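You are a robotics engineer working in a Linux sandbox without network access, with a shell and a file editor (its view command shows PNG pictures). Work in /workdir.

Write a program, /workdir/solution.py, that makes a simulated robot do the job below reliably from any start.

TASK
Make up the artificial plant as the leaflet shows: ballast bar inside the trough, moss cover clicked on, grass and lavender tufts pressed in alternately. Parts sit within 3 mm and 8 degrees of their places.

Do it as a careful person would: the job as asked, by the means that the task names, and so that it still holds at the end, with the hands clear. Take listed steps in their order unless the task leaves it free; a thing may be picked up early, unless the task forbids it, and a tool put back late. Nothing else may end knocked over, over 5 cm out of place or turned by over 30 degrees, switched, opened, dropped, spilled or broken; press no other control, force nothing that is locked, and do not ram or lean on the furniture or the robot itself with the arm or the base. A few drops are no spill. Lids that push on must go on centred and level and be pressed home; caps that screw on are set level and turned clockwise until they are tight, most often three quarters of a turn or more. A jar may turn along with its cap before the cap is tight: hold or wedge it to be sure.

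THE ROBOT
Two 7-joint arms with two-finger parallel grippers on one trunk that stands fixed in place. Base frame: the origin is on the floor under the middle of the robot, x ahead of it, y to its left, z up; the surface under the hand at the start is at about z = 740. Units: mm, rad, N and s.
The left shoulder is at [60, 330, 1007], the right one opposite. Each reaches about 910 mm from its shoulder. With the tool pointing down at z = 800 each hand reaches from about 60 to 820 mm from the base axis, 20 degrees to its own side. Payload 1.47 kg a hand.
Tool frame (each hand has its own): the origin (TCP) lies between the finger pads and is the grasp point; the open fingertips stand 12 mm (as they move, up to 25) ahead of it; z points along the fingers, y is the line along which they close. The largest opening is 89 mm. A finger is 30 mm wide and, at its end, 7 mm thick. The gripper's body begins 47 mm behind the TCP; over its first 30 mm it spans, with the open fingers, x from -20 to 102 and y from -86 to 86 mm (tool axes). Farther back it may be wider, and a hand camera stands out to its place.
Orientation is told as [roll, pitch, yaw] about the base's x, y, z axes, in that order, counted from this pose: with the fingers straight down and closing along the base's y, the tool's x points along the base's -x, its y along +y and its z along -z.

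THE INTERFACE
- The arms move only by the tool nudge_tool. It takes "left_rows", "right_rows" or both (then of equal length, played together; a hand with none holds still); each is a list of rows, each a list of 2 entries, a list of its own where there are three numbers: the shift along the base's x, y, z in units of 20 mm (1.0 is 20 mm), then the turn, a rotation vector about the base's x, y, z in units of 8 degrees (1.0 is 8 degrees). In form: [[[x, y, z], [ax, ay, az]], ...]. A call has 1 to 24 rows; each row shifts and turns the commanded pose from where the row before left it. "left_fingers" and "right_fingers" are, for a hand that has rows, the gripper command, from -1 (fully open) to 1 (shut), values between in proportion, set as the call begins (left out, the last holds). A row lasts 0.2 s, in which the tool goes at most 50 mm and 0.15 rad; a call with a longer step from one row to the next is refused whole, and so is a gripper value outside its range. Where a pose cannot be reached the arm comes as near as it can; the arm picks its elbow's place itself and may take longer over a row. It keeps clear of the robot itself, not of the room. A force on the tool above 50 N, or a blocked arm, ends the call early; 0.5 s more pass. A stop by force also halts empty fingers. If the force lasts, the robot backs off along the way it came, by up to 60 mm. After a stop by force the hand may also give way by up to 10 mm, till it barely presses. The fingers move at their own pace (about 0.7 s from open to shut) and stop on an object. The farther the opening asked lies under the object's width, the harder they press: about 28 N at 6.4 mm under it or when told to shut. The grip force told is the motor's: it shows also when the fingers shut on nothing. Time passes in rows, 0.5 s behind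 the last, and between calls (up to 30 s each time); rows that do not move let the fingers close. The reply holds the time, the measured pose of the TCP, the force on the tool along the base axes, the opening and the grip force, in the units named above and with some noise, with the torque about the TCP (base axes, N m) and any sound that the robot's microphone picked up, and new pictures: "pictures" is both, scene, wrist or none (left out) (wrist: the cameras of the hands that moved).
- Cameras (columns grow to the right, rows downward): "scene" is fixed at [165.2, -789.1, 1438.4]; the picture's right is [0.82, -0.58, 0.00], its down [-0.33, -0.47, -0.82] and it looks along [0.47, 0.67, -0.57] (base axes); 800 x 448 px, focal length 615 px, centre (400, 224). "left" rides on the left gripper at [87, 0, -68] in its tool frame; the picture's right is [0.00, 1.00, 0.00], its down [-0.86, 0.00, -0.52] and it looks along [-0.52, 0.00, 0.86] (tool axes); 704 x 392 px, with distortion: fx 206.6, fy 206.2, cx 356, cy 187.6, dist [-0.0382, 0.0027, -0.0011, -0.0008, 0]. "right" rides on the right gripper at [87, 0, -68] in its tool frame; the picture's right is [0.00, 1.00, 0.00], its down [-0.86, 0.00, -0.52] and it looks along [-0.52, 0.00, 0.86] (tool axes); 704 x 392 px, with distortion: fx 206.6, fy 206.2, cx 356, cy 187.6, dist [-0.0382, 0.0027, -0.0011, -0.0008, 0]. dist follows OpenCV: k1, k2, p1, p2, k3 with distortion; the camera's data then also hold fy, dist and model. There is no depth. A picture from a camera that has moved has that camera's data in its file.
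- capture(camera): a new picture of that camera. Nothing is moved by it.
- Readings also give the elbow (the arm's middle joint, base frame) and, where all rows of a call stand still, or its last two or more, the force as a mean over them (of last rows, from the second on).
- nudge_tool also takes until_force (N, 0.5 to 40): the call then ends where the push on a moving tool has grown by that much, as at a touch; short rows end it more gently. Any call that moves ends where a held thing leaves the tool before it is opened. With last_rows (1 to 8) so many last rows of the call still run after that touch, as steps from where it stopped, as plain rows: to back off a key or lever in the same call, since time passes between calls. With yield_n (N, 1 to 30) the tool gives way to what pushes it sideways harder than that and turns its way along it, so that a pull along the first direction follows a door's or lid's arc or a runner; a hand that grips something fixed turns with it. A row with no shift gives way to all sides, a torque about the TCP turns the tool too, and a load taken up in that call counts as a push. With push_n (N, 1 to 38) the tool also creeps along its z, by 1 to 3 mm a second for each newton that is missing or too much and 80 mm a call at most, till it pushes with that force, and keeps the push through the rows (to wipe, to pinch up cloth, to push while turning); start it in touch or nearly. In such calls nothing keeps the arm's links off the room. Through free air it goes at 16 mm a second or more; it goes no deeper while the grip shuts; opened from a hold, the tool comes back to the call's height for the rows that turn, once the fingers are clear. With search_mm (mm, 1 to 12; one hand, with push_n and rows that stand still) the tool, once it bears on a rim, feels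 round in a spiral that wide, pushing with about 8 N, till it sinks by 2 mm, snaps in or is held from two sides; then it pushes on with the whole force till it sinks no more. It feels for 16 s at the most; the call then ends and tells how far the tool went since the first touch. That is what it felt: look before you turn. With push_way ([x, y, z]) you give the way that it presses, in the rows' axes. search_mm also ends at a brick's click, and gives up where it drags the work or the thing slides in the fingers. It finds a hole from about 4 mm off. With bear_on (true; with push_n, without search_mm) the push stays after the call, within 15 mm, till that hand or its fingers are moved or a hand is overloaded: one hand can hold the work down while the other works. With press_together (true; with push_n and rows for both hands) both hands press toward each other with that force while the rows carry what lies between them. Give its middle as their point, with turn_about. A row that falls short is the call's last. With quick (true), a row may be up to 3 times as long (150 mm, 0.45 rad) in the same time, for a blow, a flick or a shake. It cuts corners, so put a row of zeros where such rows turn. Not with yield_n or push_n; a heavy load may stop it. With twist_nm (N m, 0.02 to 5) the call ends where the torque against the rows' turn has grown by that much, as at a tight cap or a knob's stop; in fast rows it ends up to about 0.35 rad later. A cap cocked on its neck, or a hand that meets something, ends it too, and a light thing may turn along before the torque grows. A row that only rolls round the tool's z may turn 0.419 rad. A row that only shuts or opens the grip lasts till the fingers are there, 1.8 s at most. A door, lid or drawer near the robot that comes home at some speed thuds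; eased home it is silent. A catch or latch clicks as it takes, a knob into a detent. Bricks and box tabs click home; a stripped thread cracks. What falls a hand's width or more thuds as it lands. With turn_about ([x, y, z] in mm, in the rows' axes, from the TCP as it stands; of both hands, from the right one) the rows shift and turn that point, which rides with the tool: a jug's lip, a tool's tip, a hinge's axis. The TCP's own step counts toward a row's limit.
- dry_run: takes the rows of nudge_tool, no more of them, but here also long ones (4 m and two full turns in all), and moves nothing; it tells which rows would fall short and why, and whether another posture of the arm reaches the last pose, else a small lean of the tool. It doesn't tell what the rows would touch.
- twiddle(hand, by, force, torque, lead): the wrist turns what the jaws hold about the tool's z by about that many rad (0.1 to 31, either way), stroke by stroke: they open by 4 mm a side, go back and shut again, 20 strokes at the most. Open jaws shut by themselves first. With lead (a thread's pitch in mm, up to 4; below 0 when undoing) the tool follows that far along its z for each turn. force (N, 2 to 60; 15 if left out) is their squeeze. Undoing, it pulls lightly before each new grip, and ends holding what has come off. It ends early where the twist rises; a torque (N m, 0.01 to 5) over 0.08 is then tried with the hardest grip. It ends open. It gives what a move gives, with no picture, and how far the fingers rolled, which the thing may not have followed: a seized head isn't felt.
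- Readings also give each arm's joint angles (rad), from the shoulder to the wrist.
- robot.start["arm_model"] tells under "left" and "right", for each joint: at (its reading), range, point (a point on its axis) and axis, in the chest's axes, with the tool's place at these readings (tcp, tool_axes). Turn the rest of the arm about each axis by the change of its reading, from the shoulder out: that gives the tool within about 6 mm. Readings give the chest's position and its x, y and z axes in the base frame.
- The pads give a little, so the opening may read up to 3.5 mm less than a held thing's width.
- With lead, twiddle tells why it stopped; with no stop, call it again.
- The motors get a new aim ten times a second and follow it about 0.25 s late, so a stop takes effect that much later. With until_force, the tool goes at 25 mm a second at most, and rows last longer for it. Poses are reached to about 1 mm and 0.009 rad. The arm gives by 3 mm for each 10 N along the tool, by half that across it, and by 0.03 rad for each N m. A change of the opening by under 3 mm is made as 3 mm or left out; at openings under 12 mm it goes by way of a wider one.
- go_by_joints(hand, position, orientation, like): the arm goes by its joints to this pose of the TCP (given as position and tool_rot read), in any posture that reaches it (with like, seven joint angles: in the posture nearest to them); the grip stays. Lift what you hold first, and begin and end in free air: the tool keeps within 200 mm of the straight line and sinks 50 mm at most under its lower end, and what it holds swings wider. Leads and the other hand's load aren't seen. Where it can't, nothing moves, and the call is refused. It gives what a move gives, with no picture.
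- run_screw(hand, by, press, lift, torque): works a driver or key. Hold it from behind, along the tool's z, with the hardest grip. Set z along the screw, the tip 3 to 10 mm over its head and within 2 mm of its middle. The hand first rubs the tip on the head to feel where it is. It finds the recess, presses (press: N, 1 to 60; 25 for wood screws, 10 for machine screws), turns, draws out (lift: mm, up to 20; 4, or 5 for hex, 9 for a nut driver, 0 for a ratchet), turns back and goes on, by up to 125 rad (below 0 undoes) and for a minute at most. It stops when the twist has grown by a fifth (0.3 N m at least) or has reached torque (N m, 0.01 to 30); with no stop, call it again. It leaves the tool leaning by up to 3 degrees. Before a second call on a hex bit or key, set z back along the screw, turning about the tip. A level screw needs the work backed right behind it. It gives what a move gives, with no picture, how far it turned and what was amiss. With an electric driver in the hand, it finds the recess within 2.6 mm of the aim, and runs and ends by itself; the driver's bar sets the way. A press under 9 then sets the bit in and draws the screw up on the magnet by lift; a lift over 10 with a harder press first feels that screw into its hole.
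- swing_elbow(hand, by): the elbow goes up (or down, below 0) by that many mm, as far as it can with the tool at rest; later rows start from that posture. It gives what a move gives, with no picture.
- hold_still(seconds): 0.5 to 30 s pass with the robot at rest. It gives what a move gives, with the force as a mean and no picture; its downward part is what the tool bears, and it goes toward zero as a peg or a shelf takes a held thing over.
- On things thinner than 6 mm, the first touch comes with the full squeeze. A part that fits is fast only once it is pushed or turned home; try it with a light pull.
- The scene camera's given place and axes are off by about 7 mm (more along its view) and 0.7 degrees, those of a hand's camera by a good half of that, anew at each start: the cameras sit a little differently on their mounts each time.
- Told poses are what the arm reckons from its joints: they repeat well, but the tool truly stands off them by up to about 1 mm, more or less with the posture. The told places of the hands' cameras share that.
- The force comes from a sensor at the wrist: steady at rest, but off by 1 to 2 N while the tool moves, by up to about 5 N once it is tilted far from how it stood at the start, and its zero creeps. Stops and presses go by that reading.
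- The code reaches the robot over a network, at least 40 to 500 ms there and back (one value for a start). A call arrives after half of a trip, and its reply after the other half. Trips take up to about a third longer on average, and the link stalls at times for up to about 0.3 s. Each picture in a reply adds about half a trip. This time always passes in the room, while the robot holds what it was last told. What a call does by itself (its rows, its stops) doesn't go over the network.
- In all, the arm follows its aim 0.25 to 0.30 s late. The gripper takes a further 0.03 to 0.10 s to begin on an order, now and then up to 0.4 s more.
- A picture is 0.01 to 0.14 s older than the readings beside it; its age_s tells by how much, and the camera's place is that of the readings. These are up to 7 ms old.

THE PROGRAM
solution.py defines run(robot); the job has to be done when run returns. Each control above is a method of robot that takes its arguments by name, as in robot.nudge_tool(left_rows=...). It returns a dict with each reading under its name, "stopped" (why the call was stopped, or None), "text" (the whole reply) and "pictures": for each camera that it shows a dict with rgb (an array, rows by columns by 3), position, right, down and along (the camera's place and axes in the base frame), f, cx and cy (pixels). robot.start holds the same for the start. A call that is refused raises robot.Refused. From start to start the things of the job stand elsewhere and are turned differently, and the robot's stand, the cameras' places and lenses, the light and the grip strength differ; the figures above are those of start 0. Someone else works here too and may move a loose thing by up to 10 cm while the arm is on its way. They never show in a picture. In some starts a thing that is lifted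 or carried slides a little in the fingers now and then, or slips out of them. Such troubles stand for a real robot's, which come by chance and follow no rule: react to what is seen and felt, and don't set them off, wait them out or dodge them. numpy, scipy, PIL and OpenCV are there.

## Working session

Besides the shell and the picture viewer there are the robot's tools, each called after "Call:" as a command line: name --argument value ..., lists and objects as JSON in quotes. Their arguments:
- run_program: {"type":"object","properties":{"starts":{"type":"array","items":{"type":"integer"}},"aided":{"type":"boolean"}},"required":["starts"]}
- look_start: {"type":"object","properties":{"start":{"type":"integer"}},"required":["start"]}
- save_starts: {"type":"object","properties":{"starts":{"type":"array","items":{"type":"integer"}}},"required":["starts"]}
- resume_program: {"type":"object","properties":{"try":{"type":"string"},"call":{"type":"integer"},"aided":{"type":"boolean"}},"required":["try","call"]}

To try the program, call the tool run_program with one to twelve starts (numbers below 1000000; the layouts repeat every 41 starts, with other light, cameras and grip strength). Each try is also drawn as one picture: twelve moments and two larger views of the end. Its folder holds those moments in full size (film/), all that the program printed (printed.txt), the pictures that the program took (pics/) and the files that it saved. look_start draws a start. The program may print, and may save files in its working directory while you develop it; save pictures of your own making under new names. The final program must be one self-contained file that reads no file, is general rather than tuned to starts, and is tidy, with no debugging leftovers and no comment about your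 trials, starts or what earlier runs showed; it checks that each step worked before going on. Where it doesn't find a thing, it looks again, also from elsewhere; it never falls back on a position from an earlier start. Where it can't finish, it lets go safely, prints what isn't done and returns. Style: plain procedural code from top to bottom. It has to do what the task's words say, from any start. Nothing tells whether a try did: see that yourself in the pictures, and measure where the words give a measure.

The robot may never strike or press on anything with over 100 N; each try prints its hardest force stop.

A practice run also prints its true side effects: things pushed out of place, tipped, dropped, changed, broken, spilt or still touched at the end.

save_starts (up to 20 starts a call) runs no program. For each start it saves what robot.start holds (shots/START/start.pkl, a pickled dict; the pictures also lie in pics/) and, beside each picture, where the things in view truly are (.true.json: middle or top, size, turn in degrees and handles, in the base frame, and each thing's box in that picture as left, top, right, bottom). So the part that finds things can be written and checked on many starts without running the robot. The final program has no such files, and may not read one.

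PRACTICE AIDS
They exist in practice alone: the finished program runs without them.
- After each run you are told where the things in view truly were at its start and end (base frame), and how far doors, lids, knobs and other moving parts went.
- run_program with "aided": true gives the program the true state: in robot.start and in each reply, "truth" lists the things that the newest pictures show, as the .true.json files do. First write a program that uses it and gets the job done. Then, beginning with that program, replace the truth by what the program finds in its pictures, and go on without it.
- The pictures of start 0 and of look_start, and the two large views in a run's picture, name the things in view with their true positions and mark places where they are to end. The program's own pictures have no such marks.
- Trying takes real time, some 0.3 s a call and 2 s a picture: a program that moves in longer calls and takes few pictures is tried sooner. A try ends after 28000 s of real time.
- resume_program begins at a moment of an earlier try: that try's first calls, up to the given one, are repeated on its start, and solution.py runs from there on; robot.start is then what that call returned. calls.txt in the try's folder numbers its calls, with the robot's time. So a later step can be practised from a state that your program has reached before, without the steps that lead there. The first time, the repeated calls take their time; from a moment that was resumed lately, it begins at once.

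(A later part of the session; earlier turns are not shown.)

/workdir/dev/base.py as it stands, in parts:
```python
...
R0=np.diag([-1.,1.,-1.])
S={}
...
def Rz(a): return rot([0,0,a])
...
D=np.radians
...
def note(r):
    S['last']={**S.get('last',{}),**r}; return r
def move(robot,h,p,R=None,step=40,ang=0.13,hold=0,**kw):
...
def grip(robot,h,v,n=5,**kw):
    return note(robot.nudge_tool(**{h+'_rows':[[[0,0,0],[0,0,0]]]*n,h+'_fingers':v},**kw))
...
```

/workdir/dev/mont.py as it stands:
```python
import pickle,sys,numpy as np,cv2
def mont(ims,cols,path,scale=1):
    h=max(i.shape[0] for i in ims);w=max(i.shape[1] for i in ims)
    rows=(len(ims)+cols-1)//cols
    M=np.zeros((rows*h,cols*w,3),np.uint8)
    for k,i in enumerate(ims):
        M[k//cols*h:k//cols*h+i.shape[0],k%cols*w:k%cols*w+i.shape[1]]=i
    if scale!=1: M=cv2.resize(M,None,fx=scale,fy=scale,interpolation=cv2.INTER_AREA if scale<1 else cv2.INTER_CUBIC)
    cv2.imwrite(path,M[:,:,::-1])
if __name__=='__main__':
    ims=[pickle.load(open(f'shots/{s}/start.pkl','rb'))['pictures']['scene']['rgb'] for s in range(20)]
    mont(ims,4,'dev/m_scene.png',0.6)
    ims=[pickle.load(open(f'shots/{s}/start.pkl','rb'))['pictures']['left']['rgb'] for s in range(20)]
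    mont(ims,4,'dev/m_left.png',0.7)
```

Call:
run_program --starts '[0]' --aided true

```text
start 0: the program ran to its end; ended at 26 s after 13 calls; force stops 0; side effects: none; picture: runs/004_start0/film.png
truly, at the start (base frame, mm): plant trough middle [589.0, -123.0, 765.0], turned 0.0 degrees; ballast bar middle [714.0, -403.0, 754.0], turned -108.0 degrees; moss cover middle [574.0, -228.0, 748.0], turned -1.0 degrees; grass tuft middle [444.0, 322.0, 753.0], turned -173.0 degrees; lavender tuft middle [557.0, -2.0, 753.0], turned 3.0 degrees; grass tuft middle [441.0, 6.0, 753.0], turned -74.0 degrees; lavender tuft middle [672.0, 123.0, 753.0], turned 113.0 degrees; grass tuft middle [704.0, 20.0, 753.0], turned -71.0 degrees; lavender tuft middle [705.0, 271.0, 753.0], turned -50.0 degrees; grass tuft middle [385.0, 171.0, 753.0], turned 137.0 degrees; tuft rack middle [550.0, 245.0, 748.0], turned -90.0 degrees
truly, at the end (base frame, mm): plant trough middle [589.0, -123.0, 765.0], turned 0.0 degrees; ballast bar middle [714.0, -403.0, 754.0], turned -108.0 degrees; moss cover middle [574.0, -228.0, 748.0], turned -1.0 degrees; grass tuft middle [444.0, 322.0, 753.0], turned -173.0 degrees; lavender tuft middle [557.0, -2.0, 753.0], turned 3.0 degrees; grass tuft middle [441.0, 6.0, 753.0], turned -74.0 degrees; lavender tuft middle [672.0, 123.0, 753.0], turned 113.0 degrees; grass tuft middle [704.0, 20.0, 753.0], turned -71.0 degrees; lavender tuft middle [705.0, 271.0, 753.0], turned -50.0 degrees; grass tuft middle [385.0, 171.0, 753.0], turned 137.0 degrees; tuft rack middle [550.0, 245.0, 748.0], turned -90.0 degrees; leaflet middle [869.0, -30.0, 873.0], turned -90.0 degrees
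7 [590.8, 0.3, 899.9] [0.0, 0.002, 0.002] F [0.0, 0.3, 0.1] T [-0.04, 0.0, -0.01] gap 88.8 0.1 None ["left joints allow a turn about the tool's z of: [0.873, -5.236]"]
 t 25.5 [599.7, 0.4, 809.9] [0.0, 0.002, 0.002] F [0.1, 0.0, 0.2] T [-0.01, 0.02, 0.0] gap 88.8 0.1 None ["left joints allow a turn about the tool's z of: [0.873, -5.236]"]
{'stopped': None, 'text': 'left hand would fall short: row 2 (row 2: joint 1 at its end (1 is at the shoulder); short by 563.0 mm and 0.0 rad; no clear posture reaches the last pose from here)', 'left hand would fall short': 'row 2 (row 2: joint 1 at its end (1 is at the shoulder); short by 563.0 mm and 0.0 rad; no clear posture reaches the last pose from here)', 'truth': [{'name': 'plant trough', 'centre': [589.0, -123.0, 765.0], 'size': [292.0, 58.0, 50.0], 'yaw': 0.0, 'tilt': 0, 'foot_top_z': [740.0, 790.0]}, {'name': 'ballast bar', 'centre': [714.0, -403.0, 754.0], 'size': [200.0, 30.0, 28.0], 'yaw': -108.0, 'tilt': 0, 'foot_top_z': [740.0, 768.0]}, {'name': 'moss cover', 'centre': [574.0, -228.0, 748.0], 'size': [292.0, 58.0, 17.0], 'yaw': -1.0, 'tilt': 0, 'foot_top_z': [740.0, 757.0]}, {'name': 'grass tuft', 'centre': [444.0, 322.0, 753.0], 'size': [33.0, 33.0, 90.0], 'yaw': -173.0, 'tilt': 79, 'foot_top_z': [722.0, 784.0]}, {'name': 'lavender tuft', 'centre': [557.0, -2.0, 753.0], 'size': [33.0, 33.0, 90.0], 'yaw': 3.0, 'tilt': 79, 'foot_top_z': [722.0, 784.0]}, {'name': 'grass tuft', 'centre': [441.0, 6.0, 753.0], 'size': [33.0, 33.0, 90.0], 'yaw': -74.0, 'tilt': 79, 'foot_top_z': [724.0, 782.0]}, {'name': 'lavender tuft', 'centre': [672.0, 123.0, 753.0], 'size': [33.0, 33.0, 90.0], 'yaw': 113.0, 'tilt': 79, 'foot_top_z': [728.0, 778.0]}, {'name': 'grass tuft', 'centre': [704.0, 20.0, 753.0], 'size': [33.0, 33.0, 90.0], 'yaw': -71.0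, 'tilt': 79, 'foot_top_z': [727.0, 779.0]}, {'name': 'lavender tuft', 'centre': [705.0, 271.0, 753.0], 'size': [33.0, 33.0, 90.0], 'yaw': -50.0, 'tilt': 79, 'foot_top_z': [726.0, 780.0]}, {'name': 'grass tuft', 'centre': [385.0, 171.0, 753.0], 'size': [33.0, 33.0, 90.0], 'yaw': 137.0, 'tilt': 80, 'foot_top_z': [725.0, 781.0]}, {'name': 'tuft rack', 'centre': [550.0, 245.0, 748.0], 'size': [210.0, 96.0, 17.0], 'yaw': -90.0, 'tilt': 0, 'foot_top_z': [740.0, 757.0]}, {'name': 'leaflet', 'centre': [869.0, -30.0, 873.0], 'size': [420.0, 193.0, 265.0], 'yaw': -90.0, 'tilt': 0, 'foot_top_z': [740.0, 1005.0]}], 'pictures': {}}
dict_keys(['stopped', 'text', 'taken', 'truth', 'pictures']) taken
```

```bash
cd /workdir; cut -c1-400 runs/004_start0/printed.txt; ls runs/004_start0 runs/004_start0/pics; cat runs/004_start0/calls.txt | cut -c1-200 | head -5
python3 - <<'E'
import sys,glob,cv2;sys.path.insert(0,'dev')
from mont import mont
f=sorted(glob.glob('runs/004_start0/pics/*.png'));print(f)
E
```

```text
['Refused', 'start']
time: 3.0
left_position: [444.5, 129.3, 1037.1]
left_tool_rot: [0.002, 0.002, 0.0]
left_ft_force: [0.1, -0.1, 0.0]
left_mean force: [0.01, -0.08, 0.07]
left_wrist_torque: [0.0, 0.01, 0.0]
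left_finger_gap: 88.8
left_gripper_force: 0.1
left_joint angles: [0.993, -0.171, -0.471, 2.004, -0.082, 1.293, -2.592]
left_elbow: [78.0, 346.0, 1303.9]
right_position: [690.1, -129.9, 930.5]
right_tool_rot: [0.0, -0.523, 0.003]
right_ft_force: [-0.2, 0.1, 0.0]
right_mean force: [0.58, 0.17, 0.29]
right_wrist_torque: [0.0, -0.02, 0.0]
right_finger_gap: 88.8
right_gripper_force: 0.1
right_joint angles: [0.983, 0.496, -0.716, 1.838, 0.281, 0.436, -2.962]
right_elbow: [184.9, -204.1, 1246.0]
right joints allow a turn about the tool's z of: [6.283, -0.698]
chest position: [0.1, 0.0, 1007.0]
chest axes: [[1.0, 0.0, 0.0], [0.0, 1.0, 0.0], [0.0, 0.0, 1.0]]
dict_keys(['stopped', 'text', 'time', 'left_position', 'left_tool_rot', 'left_ft_force', 'left_mean force', 'left_wrist_torque', 'left_finger_gap', 'left_gripper_force', 'left_joint angles', 'left_elbow', 'right_position', 'right_tool_rot', 'right_ft_force', 'right_mean force', 'right_wrist_torque', 'right_finger_gap', 'right_gripper_force', 'right_joint angles', 'right_elbow', "right joints allow
[{'name': 'plant trough', 'centre': [589.0, -123.0, 765.0], 'size': [292.0, 58.0, 50.0], 'yaw': 0.0, 'tilt': 0, 'foot_top_z': [740.0, 790.0]}, {'name': 'ballast bar', 'centre': [714.0, -403.0, 754.0], 'size': [200.0, 30.0, 28.0], 'yaw': -108.0, 'tilt': 0, 'foot_top_z': [740.0, 768.0]}, {'name': 'moss cover', 'centre': [574.0, -228.0, 748.0], 'size': [292.0, 58.0, 17.0], 'yaw': -1.0, 'tilt': 0, 'fo
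 t 4.9 [690.1, -10.3, 929.9] [0.002, -0.525, -0.002] F [0.2, 0.0, 0.4] T [0.0, 0.05, 0.0] gap 88.8 0.1 None ["right joints allow a turn about the tool's z of: [6.283, -0.873]"]
 t 7.8 [619.9, -122.7, 849.5] [0.0, 0.433, 0.0] F [0.2, 0.1, 0.3] T [-0.02, 0.01, 0.02] gap 88.8 0.0 None ["right joints allow a turn about the tool's z of: [6.109, -0.175]"]
 t 9.9 [499.2, -123.1, 829.9] [-0.003, 0.182, -0.004] F [0.3, 0.1, 0.0] T [-0.01, 0.04, 0.01] gap 88.8 0.0 None ["right joints allow a turn about the tool's z of: [6.283, -0.175]"]
 t 11.8 [500.4, -228.3, 829.6] [-0.002, 0.171, 0.005] F [0.0, 0.0, -0.2] T [0.01, 0.01, 0.01] gap 88.8 0.1 None ["right joints allow a turn about the tool's z of: [6.283, 0.0]"]
 t 13.5 [499.9, -228.0, 785.4] [0.002, 0.002, -0.002] F [0.1, -0.1, 0.0] T [0.02, 0.02, 0.01] gap 88.8 0.0 None ["right joints allow a turn about the tool's z of: [6.283, 0.0]"]
 t 16.0 [450.4, -300.0, 1000.4] [0.002, 0.002, -0.002] F [0.0, 0.1, -0.1] T [-0.02, 0.01, 0.0] gap 88.8 0.1 None ["right joints allow a turn about the tool's z of: [6.283, -0.175]"]
 t 18.4 [479.8, 322.3, 900.1] [0.0, 0.002, 0.0] F [0.0, 0.2, 0.2] T [-0.04, 0.0, 0.0] gap 88.8 0.1 None ["left joints allow a turn about the tool's z of: [0.0, -6.109]"]
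 t 20.6 [489.5, 321.6, 789.9] [0.0, -0.006, 0.0] F [-0.1, -0.1, 0.1] T [0.01, -0.01, 0.0] gap 88.8 0.0 None ["left joints allow a turn about the tool's z of: [0.698, -6.109]"]
 t 23.7 [590.8, 0.3, 899.9] [0.0, 0.002, 0.002] F [0.0, 0.3, 0.1] T [-0.04, 0.0, -0.01] gap 88.8 0.1 None ["left joints allow a turn about the tool's z of: [0.873, -5.236]"]
 t 25.5 [599.7, 0.4, 809.9] [0.0, 0.002, 0.002] F [0.1, 0.0, 0.2] T [-0.01, 0.02, 0.0] gap 88.8 0.1 None ["left joints allow a turn about the tool's z of: [0.873, -5.236]"]
{'stopped': None, 'text': 'left hand would fall short: row 2 (row 2: joint 1 at its end (1 is at the shoulder); short by 563.0 mm and 0.0 rad; no clear posture reaches the last pose from here)', 'left hand would fall short': 'row 2 (row 2: joint 1 at its end (1 is at the shoulder); short by 563.0 mm and 0.0 rad; no clear posture reaches the last pose from here)', 'truth': [{'name': 'plant trough',
dict_keys(['stopped', 'text', 'taken', 'truth', 'pictures']) taken
runs/004_start0:
calls.txt
film
film.png
pics
printed.txt
solution.py

runs/004_start0/pics:
000_left.json
000_left.png
000_right.json
000_right.png
000_scene.json
000_scene.png
001_right.json
001_right.png
002_right.json
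002_right.png
003_right.json
003_right.png
005_right.json
005_right.png
006_right.json
006_right.png
007_right.json
007_right.png
011_left.json
011_left.png
014_left.json
014_left.png
017_scene.json
017_scene.png
1 3.0 s nudge_tool
2 4.9 s nudge_tool
3 7.8 s nudge_tool
4 9.9 s nudge_tool
5 11.8 s nudge_tool
['runs/004_start0/pics/000_left.png', 'runs/004_start0/pics/000_right.png', 'runs/004_start0/pics/000_scene.png', 'runs/004_start0/pics/001_right.png', 'runs/004_start0/pics/002_right.png', 'runs/004_start0/pics/003_right.png', 'runs/004_start0/pics/005_right.png', 'runs/004_start0/pics/006_right.png', 'runs/004_start0/pics/007_right.png', 'runs/004_start0/pics/011_left.png', 'runs/004_start0/pics/014_left.png', 'runs/004_start0/pics/017_scene.png']
```

```bash
cd /workdir; python3 - <<'E'
import sys,glob,cv2;sys.path.insert(0,'dev')
from mont import mont
L=lambda n:cv2.imread('runs/004_start0/pics/'+n+'.png')[:,:,::-1]
mont([L('001_right')[::-1,::-1],L('002_right')[::-1,::-1]],1,'dev/a.png',1.6)
mont([L(n) for n in ['003_right','005_right','006_right','007_right','011_left','014_left']],2,'dev/b.png',1.3)
E
```

```text
(no output)
```

View /workdir/dev/a.png

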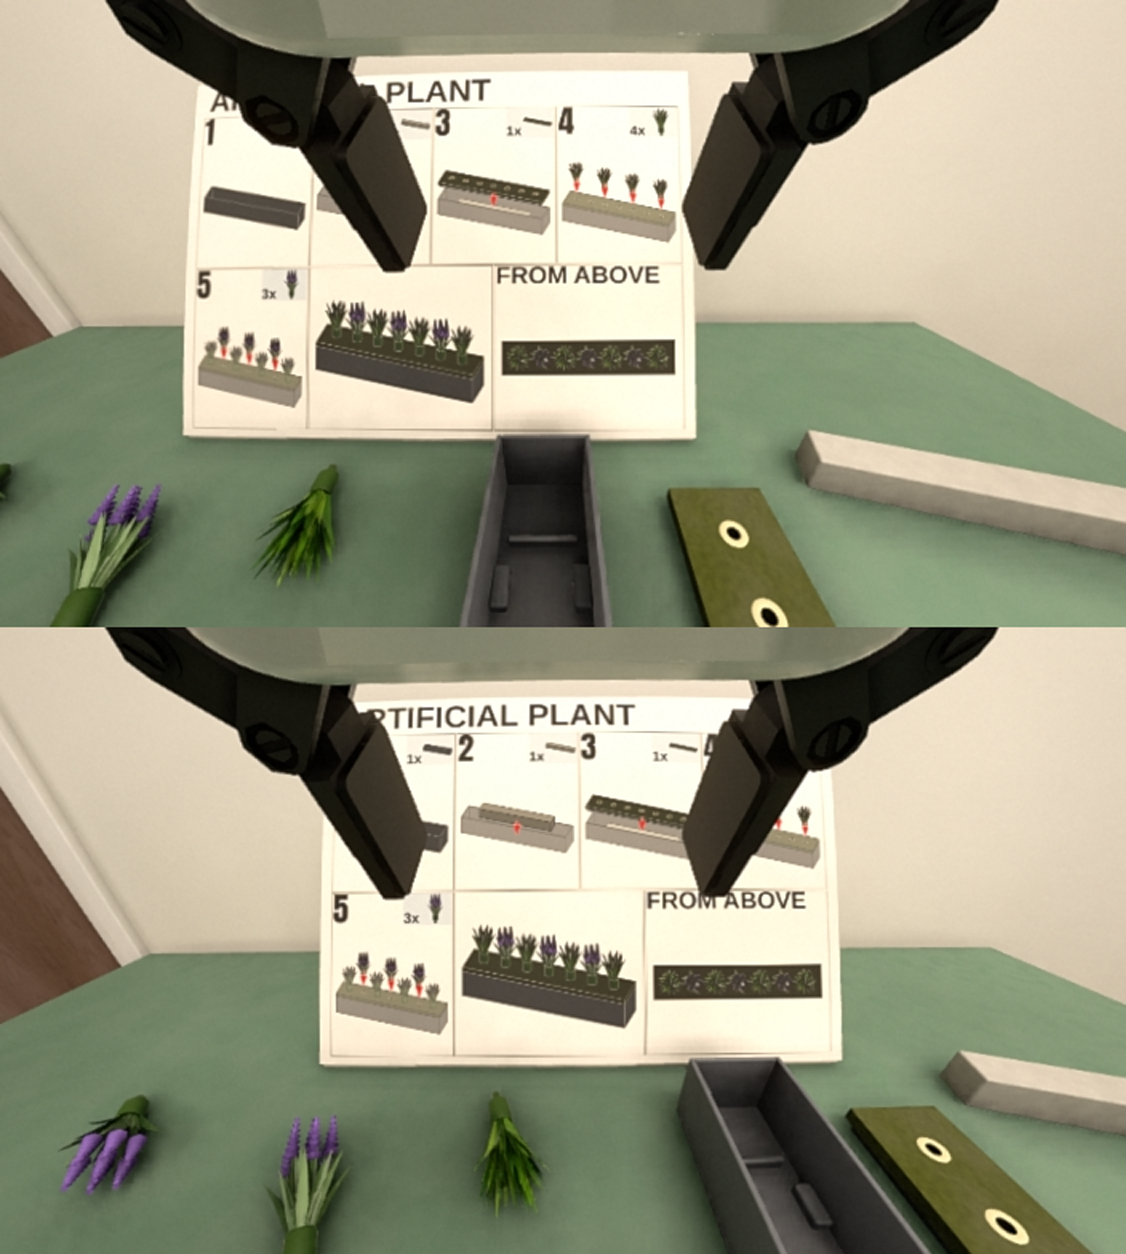

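View /workdir/dev/b.png

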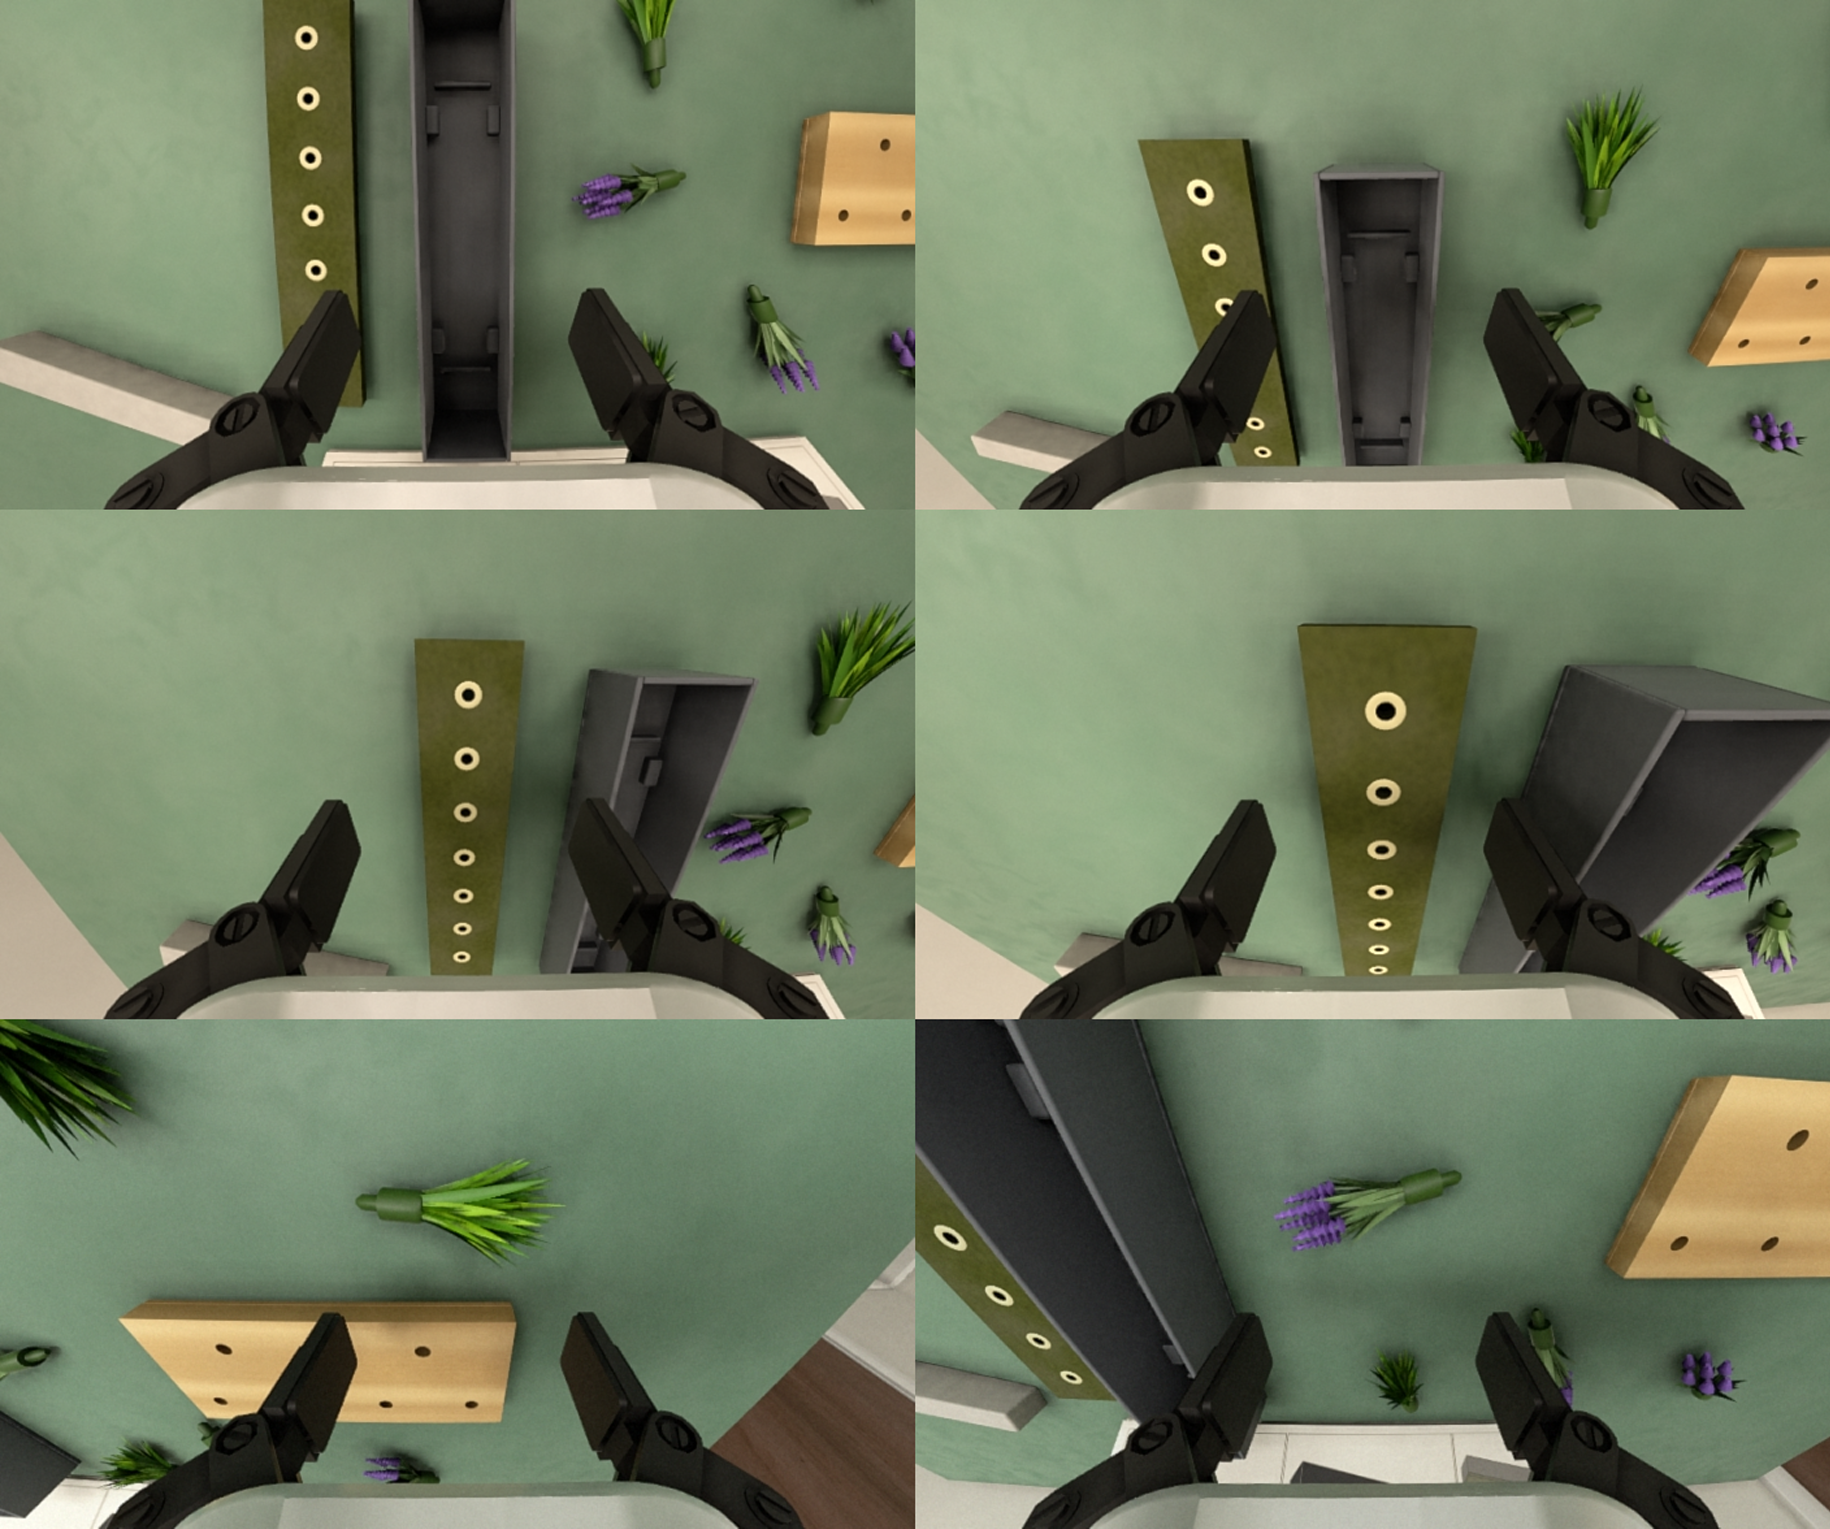

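```bash
cd /workdir; cat > dev/truth.py <<'E'
import json,pickle,numpy as np
def things(s):
    T={}
    for c in ['scene','left','right']:
        for t in json.load(open(f'/workdir/shots/{s}/pics/000_{c}.true.json'))['things']:
            T[(t['name'],tuple(t['centre']))]=t
    return list(T.values())
E
python3 - <<'E'
import sys;sys.path.insert(0,'dev')
from truth import *
for s in range(20,40):
    print(s,' | '.join(f"{t['name'][:2]} {','.join(str(int(x)) for x in t['centre'][:2])}"+(f" y{t['yaw']:.0f}" if t['name'][-4:]!='tuft' else '')+(f" z{t['centre'][2]:.0f} t{t['tilt']}" if t['name'][-4:]=='tuft' and t['tilt'] not in (79,80) else '') for t in things(s)))
import collections
print(collections.Counter((t['name'],tuple(t['size'])) for s in range(40) for t in things(s)))
for n in ['plant trough','ballast bar','moss cover','grass tuft','lavender tuft','tuft rack','leaflet']:
    a=np.array([t['centre'] for s in range(40) for t in things(s) if t['name']==n]);print(n,len(a),a.min(0),a.max(0))
a=np.array([pickle.load(open(f'shots/{s}/start.pkl','rb'))[h+'_position'] for s in range(40) for h in ['left','right']]).reshape(40,2,3);print(a.min(0),a.max(0))
for h in ['left','right']:
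    a=np.array([pickle.load(open(f'shots/{s}/start.pkl','rb'))[h+'_joint angles'] for s in range(40)]);print(a[:12].round(2))
for s in range(6):
    p=pickle.load(open(f'shots/{s}/start.pkl','rb'))['pictures']
    print([(round(p[c]['f'],1),p[c]['cx'],p[c]['cy'],p[c].get('dist'),p[c]['rgb'].shape) for c in ['left','right']])
E
```

```text
20 pl 406,-121 y-150 | ba 424,-526 y51 | mo 535,-271 y-179 | gr 713,-5 | la 635,-19 | gr 396,75 | la 651,-157 | gr 747,165 | la 342,223 | gr 471,54 | tu 550,145 y-90
21 pl 457,-152 y-35 | ba 555,-473 y-138 | mo 563,-327 y3 | gr 643,-88 | la 545,340 | gr 408,27 | la 705,111 | gr 674,-217 | la 647,241 | gr 694,-7 | tu 550,145 y-90
22 pl 565,58 y-89 | ba 578,-335 y-17 | mo 576,-181 y-14 | gr 317,320 | la 450,361 | gr 663,531 | la 711,380 | gr 442,36 | la 664,193 | gr 662,20 | tu 550,345 y-90
23 pl 549,-82 y-81 | ba 691,-146 y-112 | mo 581,-331 y12 | gr 721,159 | la 619,179 | gr 697,278 | la 596,329 | gr 456,187 | la 418,-4 | gr 692,51 | tu 550,195 y-90
24 pl 610,20 y-90 | ba 503,-8 y99 | mo 579,-222 y-12 | gr 474,178 | la 660,496 | gr 452,331 | la 695,155 | gr 367,217 | la 681,228 | gr 821,283 | tu 600,295 y-90
25 pl 425,-129 y2 | ba 667,-437 y-5 | mo 439,-288 y12 | gr 330,152 | la 573,386 | gr 751,153 | la 491,334 | gr 522,4 | la 709,264 | gr 656,-158 | tu 550,195 y-90
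26 pl 560,-80 y-90 | ba 573,-415 y150 | mo 568,-301 y2 | gr 475,-21 | la 709,297 z760 t99 | gr 539,261 | la 380,-43 | gr 447,143 | la 664,-108 | gr 428,252 | tu 634,219 y-90
27 pl 447,-115 y-179 | ba 585,-472 y145 | mo 548,-317 y9 | gr 341,172 | la 372,354 | gr 455,-1 | la 632,-181 | gr 509,34 | la 632,201 | gr 635,-23 | tu 550,195 y-90
28 pl 471,-157 y-171 | ba 759,-435 y154 | mo 563,-284 y5 | gr 764,73 | la 552,419 | gr 567,9 | la 651,12 | gr 748,211 | la 428,194 | gr 666,270 z759 t99 | tu 600,195 y-90
29 pl 430,-46 y133 | ba 685,-351 y-20 | mo 680,-133 y102 | gr 678,115 | la 626,68 | gr 484,259 z759 t99 | la 534,482 | gr 384,149 | la 469,361 z757 t95 | gr 684,280 | tu 550,245 y-90 | le 863,-17 y-89
30 pl 565,-40 y-91 | ba 513,-388 y136 | mo 590,-253 y-1 | gr 669,422 | la 665,152 | gr 409,14 | la 430,385 | gr 450,-92 | la 309,159 | gr 687,285 | tu 550,245 y-90
31 pl 475,-129 y-142 | ba 502,-454 y60 | mo 643,-302 y-4 | gr 681,169 | la 633,280 | gr 335,115 | la 689,13 | gr 654,81 | la 523,48 | gr 707,326 | tu 550,195 y-90
32 pl 610,-80 y-90 | ba 666,-388 y-132 | mo 723,-138 y75 | gr 436,24 | la 478,-69 | gr 734,259 | la 498,173 | gr 538,7 | la 750,74 | gr 469,305 | tu 600,195 y-90
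33 pl 460,5 y-16 | ba 720,-323 y21 | mo 565,-150 y13 | gr 430,519 | la 737,178 | gr 626,531 | la 745,297 | gr 539,292 z760 t99 | la 455,193 | gr 607,164 | tu 600,345 y-90
34 pl 686,-24 y98 | ba 651,-405 y23 | mo 511,-263 y-179 | gr 681,355 | la 375,215 z757 t94 | gr 409,289 z761 t101 | la 452,18 | gr 420,-179 | la 548,-121 | gr 498,-61 | tu 457,173 y-82
35 pl 551,-94 y3 | ba 581,-367 y-31 | mo 559,-200 y0 | gr 699,107 | la 329,276 | gr 707,269 | la 437,224 | gr 568,-5 | la 601,64 | gr 440,70 | tu 550,295 y-90
36 pl 522,-115 y-168 | ba 672,-514 y33 | mo 598,-256 y3 | gr 732,322 | la 442,-22 | gr 714,66 | la 598,35 | gr 648,184 z757 t95 | la 439,238 | gr 595,375 | tu 561,189 y-115
37 pl 610,-30 y-90 | ba 497,-306 y106 | mo 732,-103 y82 | gr 404,223 | la 711,185 | gr 423,17 | la 523,-83 | gr 660,277 z761 t102 | la 662,334 z761 t101 | gr 702,123 | tu 600,245 y-90
38 pl 409,-35 y77 | ba 587,-156 y170 | mo 567,-269 y166 | gr 441,337 | la 780,374 | gr 319,212 | la 321,284 | gr 637,67 | la 686,282 | gr 650,-53 | tu 550,245 y-90
39 pl 477,-66 y-144 | ba 614,-477 y137 | mo 558,-300 y-168 | gr 755,142 | la 733,368 | gr 692,-6 | la 717,216 | gr 431,102 | la 540,149 z762 t103 | gr 445,302 | tu 600,195 y-90
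Counter({('grass tuft', (33.0, 33.0, 90.0)): 160, ('lavender tuft', (33.0, 33.0, 90.0)): 120, ('plant trough', (292.0, 58.0, 50.0)): 40, ('ballast bar', (200.0, 30.0, 28.0)): 40, ('moss cover', (292.0, 58.0, 17.0)): 40, ('tuft rack', (210.0, 96.0, 17.0)): 39, ('leaflet', (420.0, 193.0, 265.0)): 4})
plant trough 40 [ 406. -186.  765.] [686. 178. 765.]
ballast bar 40 [ 424. -555.  754.] [774.  -8. 754.]
moss cover 40 [ 427. -414.  748.] [732. -35. 748.]
grass tuft 160 [ 317. -217.  753.] [833. 540. 790.]
lavender tuft 120 [ 306. -181.  753.] [814. 513. 790.]
tuft rack 39 [447. 110. 748.] [671. 345. 748.]
leaflet 4 [809. -81. 873.] [914. 109. 873.]
[[ 358.4   90.3  993.4]
 [ 365.7 -335.9  988.4]] [[ 570.7  671.1 1097.2]
 [ 597.1  -50.8 1095.9]]
[[ 0.99 -0.17 -0.47  2.   -0.08  1.29 -2.59]
 [ 0.68 -0.3  -0.26  2.09 -0.08  1.34 -2.69]
 [ 1.47 -0.58 -0.9   2.2  -0.46  1.35 -2.38]
 [ 1.44 -0.69 -0.84  2.18 -0.5   1.48 -2.36]
 [ 0.73 -0.18 -0.24  2.03 -0.04  1.28 -2.64]
 [ 0.87 -0.28 -0.2   2.04 -0.05  1.37 -2.46]
 [ 0.7  -0.22 -0.24  2.1  -0.05  1.26 -2.66]
 [ 0.87 -0.27 -0.19  1.98 -0.05  1.43 -2.45]
 [ 0.65 -0.37 -0.26  2.06 -0.09  1.44 -2.72]
 [ 1.47 -0.58 -0.87  2.14 -0.44  1.41 -2.38]
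 [ 1.07 -0.44 -0.4   2.11 -0.17  1.44 -2.42]
 [ 1.94 -0.86 -1.44  1.72 -0.84  1.57 -2.57]]
[[ 1.35 -0.65 -0.79  2.18 -0.45  1.46 -2.42]
 [-0.99  0.68  1.46  1.63 -0.68  1.46 -2.61]
 [ 0.52 -0.1  -0.    1.94 -0.    1.3  -2.62]
 [ 0.48 -0.02  0.09  1.87  0.    1.29 -2.57]
 [-1.27  0.46  1.71  1.95 -0.48  1.29 -2.54]
 [-1.14 -0.71  0.82  2.18  0.49  1.5   2.64]
 [ 1.48 -0.41 -0.87  1.99 -0.31  1.43 -2.44]
 [ 1.41 -0.57 -0.84  2.15 -0.42  1.41 -2.41]
 [ 1.61 -0.75 -0.97  2.04 -0.6   1.59 -2.36]
 [ 0.76 -0.24 -0.09  1.98 -0.02  1.4  -2.47]
 [ 1.36 -0.62 -0.76  2.08 -0.42  1.54 -2.43]
 [ 0.9  -0.16 -0.39  2.03 -0.06  1.26 -2.6 ]]
[(206.6, 356.0, 187.6, array([-0.0382,  0.0027, -0.0011, -0.0008,  0.    ]), (392, 704, 3)), (206.6, 356.0, 187.6, array([-0.0382,  0.0027, -0.0011, -0.0008,  0.    ]), (392, 704, 3))]
[(206.6, 356.0, 187.6, array([-0.0382,  0.0027, -0.0011, -0.0008,  0.    ]), (392, 704, 3)), (206.6, 356.0, 187.6, array([-0.0382,  0.0027, -0.0011, -0.0008,  0.    ]), (392, 704, 3))]
[(206.6, 356.0, 187.6, array([-0.0382,  0.0027, -0.0011, -0.0008,  0.    ]), (392, 704, 3)), (206.6, 356.0, 187.6, array([-0.0382,  0.0027, -0.0011, -0.0008,  0.    ]), (392, 704, 3))]
[(206.6, 356.0, 187.6, array([-0.0382,  0.0027, -0.0011, -0.0008,  0.    ]), (392, 704, 3)), (206.6, 356.0, 187.6, array([-0.0382,  0.0027, -0.0011, -0.0008,  0.    ]), (392, 704, 3))]
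[(206.6, 356.0, 187.6, array([-0.0382,  0.0027, -0.0011, -0.0008,  0.    ]), (392, 704, 3)), (206.6, 356.0, 187.6, array([-0.0382,  0.0027, -0.0011, -0.0008,  0.    ]), (392, 704, 3))]
[(206.6, 356.0, 187.6, array([-0.0382,  0.0027, -0.0011, -0.0008,  0.    ]), (392, 704, 3)), (206.6, 356.0, 187.6, array([-0.0382,  0.0027, -0.0011, -0.0008,  0.    ]), (392, 704, 3))]
```

```bash
cd /workdir; cat > dev/cam.py <<'E'
import numpy as np, cv2, json
def load(path):
    c=json.load(open(path+'.json'))
    for k in ('position','right','down','along','dist'):
        if k in c: c[k]=np.array(c[k],float)
    c['rgb']=cv2.imread(path+'.png')[:,:,::-1].copy(); return c
def axes(c): return np.array([c['right'],c['down'],c['along']]).T
def project(c,P):
    q=(np.asarray(P,float)-c['position'])@axes(c)
    z=np.maximum(q[...,2],1e-3); x=q[...,0]/z; y=q[...,1]/z
    if 'dist' in c:
        k1,k2,p1,p2,k3=c['dist']; r=np.minimum(x*x+y*y,6); f=1+r*(k1+r*(k2+r*k3))
        x,y=x*f+2*p1*x*y+p2*(r+2*x*x), y*f+p1*(r+2*y*y)+2*p2*x*y
    return np.stack([c['cx']+c['f']*x,c['cy']+c.get('fy',c['f'])*y],-1)
def ray(c,uv):
    K=np.array([[c['f'],0,c['cx']],[0,c.get('fy',c['f']),c['cy']],[0,0,1]])
    u=cv2.undistortPoints(np.asarray(uv,float).reshape(-1,1,2),K,c.get('dist',np.zeros(5))).reshape(-1,2)
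    d=np.c_[u,np.ones(len(u))]@axes(c).T
    return d/np.linalg.norm(d,axis=1)[:,None]
def onplane(c,uv,z):
    d=ray(c,uv); return c['position']+d*((z-c['position'][2])/d[:,2])[:,None]
def ortho(c,o,ex,ey,w,h,res,grid=10):
    a=(np.arange(int(w/res))*res-w/2); b=(np.arange(int(h/res))*res-h/2)
    P=np.array(o,float)+a[None,:,None]*np.array(ex)+b[:,None,None]*np.array(ey)
    uv=project(c,P).astype(np.float32)
    im=cv2.remap(c['rgb'],uv[...,0],uv[...,1],cv2.INTER_CUBIC)
    if grid:
        for x in np.arange(-(w//2//grid)*grid,w/2,grid):
            for y in np.arange(-(h//2//grid)*grid,h/2,grid):
                cv2.circle(im,(int(round((x+w/2)/res)),int(round((y+h/2)/res))),2 if x==0 or y==0 else 1,(255,0,0),-1)
    return im
E
python3 - <<'E'
import sys;sys.path.insert(0,'dev')
from cam import *;from mont import mont
P='runs/004_start0/pics/'
def tuft(c,ctr,yaw):
    a=np.radians(yaw+90);t=np.radians(79);ax=np.array([np.cos(a)*np.sin(t),np.sin(a)*np.sin(t),np.cos(t)])
    # leaf direction is unknown in sign
    out=[]
    for s in (-1,):
        ax2=ax*[s,s,1]; v=c['position']-ctr; ey=np.cross(v,ax2);ey/=np.linalg.norm(ey)
        out.append(ortho(c,ctr,ax2,ey,120,60,0.2))
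    return out
ims=tuft(load(P+'011_left'),np.array([444,322,753.]),-173)+tuft(load(P+'014_left'),np.array([557,-2,753.]),3)
c=load(P+'003_right')
g=lambda im:(np.clip(im/255*2.5,0,1)**0.8*255).astype(np.uint8)
a=g(ortho(c,[589,-123,745],[1,0,0],[0,1,0],300,75,0.25)); b=ortho(load(P+'006_right'),[574,-228,757],[1,0,0],[0,1,0],300,75,0.25)
mont([np.hstack(ims),a,b],1,'dev/a.png')
E
```

```text
(no output)
```

View /workdir/dev/a.png

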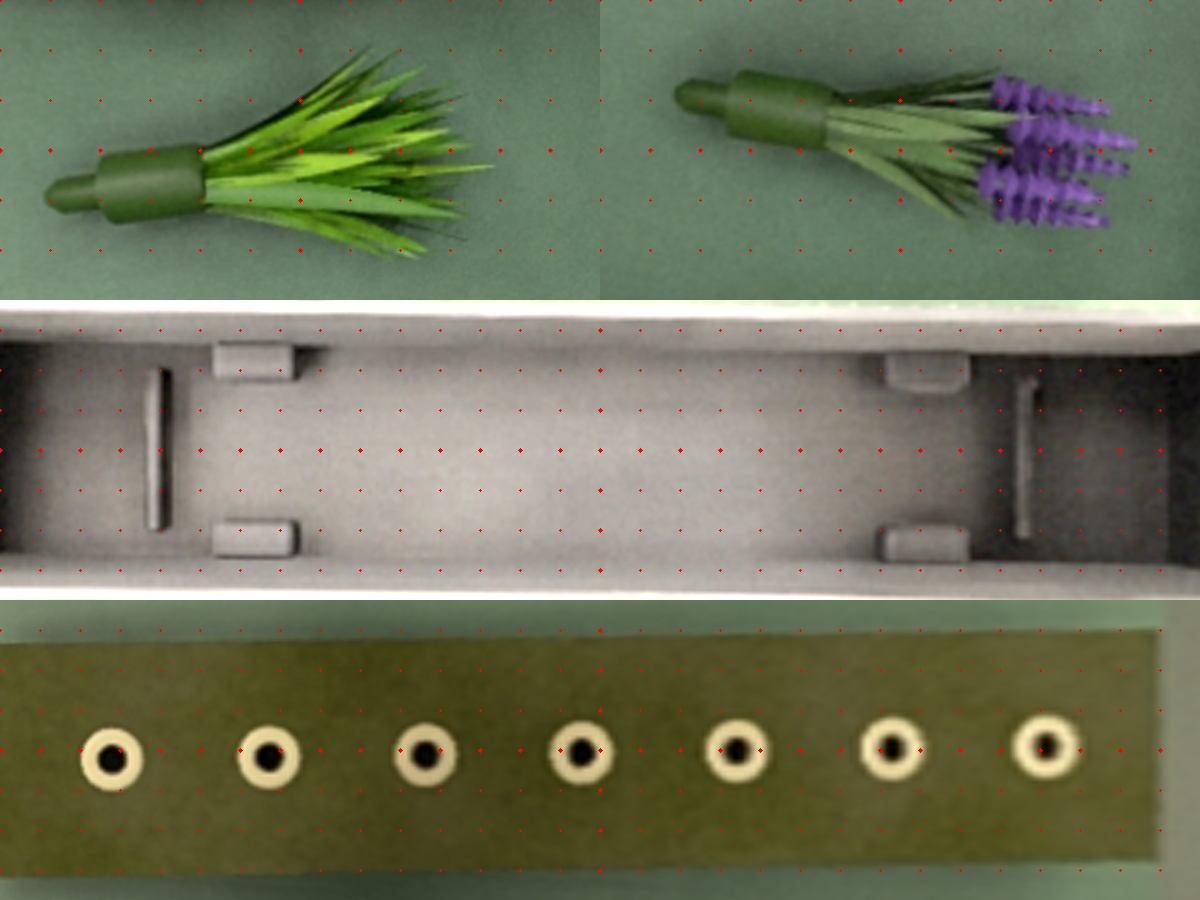

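```bash
cd /workdir; cat >> dev/base.py <<'E'
def gapv(g): return float(np.clip(1-g/44.4,-1,1))
def tr(name,near=None):
    T=[t for t in S['last']['truth'] if name in t['name']]
    if near is not None: T.sort(key=lambda t:np.linalg.norm(np.array(t['centre'][:2])-near[:2]))
    t=T[0]; return t['centre'],t['yaw'],t['tilt']
def brief(h,tag=''):
    r=S['last']; print(tag,'t',r['time'],r[h+'_position'],r[h+'_tool_rot'],'F',r[h+'_ft_force'],'T',r[h+'_wrist_torque'],'gap',r[h+'_finger_gap'],r[h+'_gripper_force'],r['stopped'],[l for l in r['text'].split('\n') if not l.startswith(('left','right','chest','time'))])
E
cat dev/base.py > solution.py; cat >> solution.py <<'E'
def run(robot):
    note(robot.start); h='left'
    move(robot,h,[400,420,850],Rz(D(97))@R0)
    for g in [88.8,60,45,33,25,14,0]:
        move(robot,h,[400,420,772],fingers=gapv(g),hold=3)
        move(robot,h,[400,420,745],step=2,until_force=3); brief(h,f'touch {g}')
    move(robot,h,[400,420,820],fingers=gapv(50))
    c=np.array([444,322.]); a=np.array([np.cos(D(97)),np.sin(D(97))])
    move(robot,h,[*(c-45*a),820],Rz(D(97))@R0,pictures='wrist')
    for s in [0,5,10,15,20,25,30,35,40,45,50,60,70,80,90,100]:
        move(robot,h,[*(c+(s-45)*a),767],hold=1)
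        grip(robot,h,1,n=6,pictures='wrist' if s in (10,20,40,70) else 'none'); brief(h,f's {s}'); print(tr('grass',c))
        grip(robot,h,gapv(50),n=4)
    move(robot,h,[*c,900])
E
```

```text
(no output)
```

Call:
run_program --starts '[0]' --aided true

```text
start 0: the program ran to its end; ended at 125 s after 66 calls; force stops 0; side effects: none; picture: runs/005_start0/film.png
truly, at the start (base frame, mm): plant trough middle [589.0, -123.0, 765.0], turned 0.0 degrees; ballast bar middle [714.0, -403.0, 754.0], turned -108.0 degrees; moss cover middle [574.0, -228.0, 748.0], turned -1.0 degrees; grass tuft middle [444.0, 322.0, 753.0], turned -173.0 degrees; lavender tuft middle [557.0, -2.0, 753.0], turned 3.0 degrees; grass tuft middle [441.0, 6.0, 753.0], turned -74.0 degrees; lavender tuft middle [672.0, 123.0, 753.0], turned 113.0 degrees; grass tuft middle [704.0, 20.0, 753.0], turned -71.0 degrees; lavender tuft middle [705.0, 271.0, 753.0], turned -50.0 degrees; grass tuft middle [385.0, 171.0, 753.0], turned 137.0 degrees; tuft rack middle [550.0, 245.0, 748.0], turned -90.0 degrees
truly, at the end (base frame, mm): plant trough middle [589.0, -123.0, 765.0], turned 0.0 degrees; ballast bar middle [714.0, -403.0, 754.0], turned -108.0 degrees; moss cover middle [574.0, -228.0, 748.0], turned -1.0 degrees; grass tuft middle [443.0, 339.0, 753.0], turned 177.0 degrees; lavender tuft middle [557.0, -2.0, 753.0], turned 3.0 degrees; grass tuft middle [441.0, 6.0, 753.0], turned -74.0 degrees; lavender tuft middle [672.0, 123.0, 753.0], turned 113.0 degrees; grass tuft middle [704.0, 20.0, 753.0], turned -71.0 degrees; lavender tuft middle [705.0, 271.0, 753.0], turned -50.0 degrees; grass tuft middle [385.0, 171.0, 753.0], turned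 137.0 degrees; tuft rack middle [550.0, 245.0, 748.0], turned -90.0 degrees
ies on the row's line, as far along as the tool got"]
s 0 t 38.7 [449.7, 275.9, 767.4] [0.006, 0.004, 1.691] F [0.2, 0.3, 0.2] T [-0.06, 0.04, -0.01] gap 6.7 27.2 None []
([443.0, 326.0, 753.0], -165.0, 81)
s 5 t 44.4 [448.4, 281.8, 766.5] [0.006, 0.004, 1.691] F [0.3, -0.1, 0.2] T [0.0, 0.03, 0.0] gap 13.9 27.8 None []
([438.0, 325.0, 753.0], -162.0, 80)
s 10 t 50.0 [448.5, 287.9, 767.7] [0.006, 0.004, 1.693] F [0.1, -0.1, 0.0] T [0.0, 0.01, -0.01] gap 13.9 27.9 None []
([443.0, 329.0, 754.0], -172.0, 84)
s 15 t 55.7 [447.9, 291.9, 766.5] [0.006, 0.005, 1.691] F [0.2, -0.1, 0.2] T [0.01, 0.02, 0.0] gap 13.9 28.2 None []
([444.0, 329.0, 754.0], 179.0, 80)
s 20 t 61.3 [446.8, 297.2, 767.5] [0.006, 0.005, 1.691] F [0.1, 0.0, 0.2] T [-0.01, 0.01, 0.0] gap 13.9 27.2 None []
([444.0, 329.0, 755.0], 176.0, 82)
s 25 t 66.7 [446.3, 301.8, 766.2] [0.006, 0.005, 1.691] F [-0.2, -0.1, -0.2] T [0.02, -0.03, 0.0] gap 13.9 27.8 None []
([443.0, 329.0, 753.0], 164.0, 80)
s 30 t 72.3 [445.7, 306.8, 767.6] [0.0, -0.002, 1.691] F [0.1, 0.0, 0.2] T [0.0, 0.01, 0.0] gap 13.9 27.9 None []
([443.0, 333.0, 754.0], 168.0, 83)
s 35 t 77.9 [445.4, 312.3, 766.8] [0.0, -0.002, 1.691] F [-0.1, -0.2, -0.1] T [0.03, 0.0, 0.0] gap 13.9 27.6 None []
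([443.0, 338.0, 754.0], -178.0, 83)
s 40 t 83.4 [444.6, 317.0, 767.5] [0.0, -0.002, 1.691] F [-0.2, 0.1, 0.3] T [-0.01, -0.04, -0.01] gap 16.3 27.6 None []
([442.0, 339.0, 754.0], 176.0, 80)
s 45 t 89.0 [443.9, 322.0, 766.6] [0.0, -0.002, 1.691] F [0.1, 0.1, 0.2] T [-0.02, 0.01, -0.01] gap 19.7 28.4 None []
([442.0, 339.0, 753.0], 178.0, 80)
s 50 t 94.7 [443.8, 327.4, 767.5] [0.0, -0.002, 1.691] F [0.1, -0.2, 0.0] T [0.03, 0.01, -0.01] gap 22.8 28.1 None []
([443.0, 339.0, 753.0], 177.0, 80)
s 60 t 100.2 [442.0, 336.1, 766.1] [0.0, -0.002, 1.691] F [0.1, -0.1, 0.1] T [0.01, 0.01, -0.01] gap 28.8 27.6 None []
([442.0, 339.0, 753.0], 178.0, 80)
s 70 t 105.6 [440.7, 347.4, 767.7] [0.0, -0.002, 1.691] F [0.2, -0.1, 0.2] T [0.0, 0.03, -0.01] gap 31.7 27.8 None []
([443.0, 339.0, 753.0], 178.0, 80)
s 80 t 111.2 [439.8, 356.7, 766.7] [0.0, -0.002, 1.691] F [-0.1, -0.3, 0.5] T [0.03, -0.01, 0.0] gap 31.7 28.3 None []
([443.0, 339.0, 753.0], 177.0, 80)
s 90 t 116.2 [438.5, 366.7, 766.4] [0.0, -0.002, 1.691] F [-0.3, 0.0, 0.3] T [0.0, -0.04, 0.0] gap 31.7 28.3 None []
([443.0, 339.0, 753.0], 178.0, 80)
s 100 t 121.6 [437.4, 376.7, 767.8] [0.0, -0.002, 1.691] F [0.1, 0.1, 0.3] T [-0.02, 0.01, 0.0] gap 30.7 28.0 None []
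([443.0, 339.0, 753.0], 177.0, 80)
```

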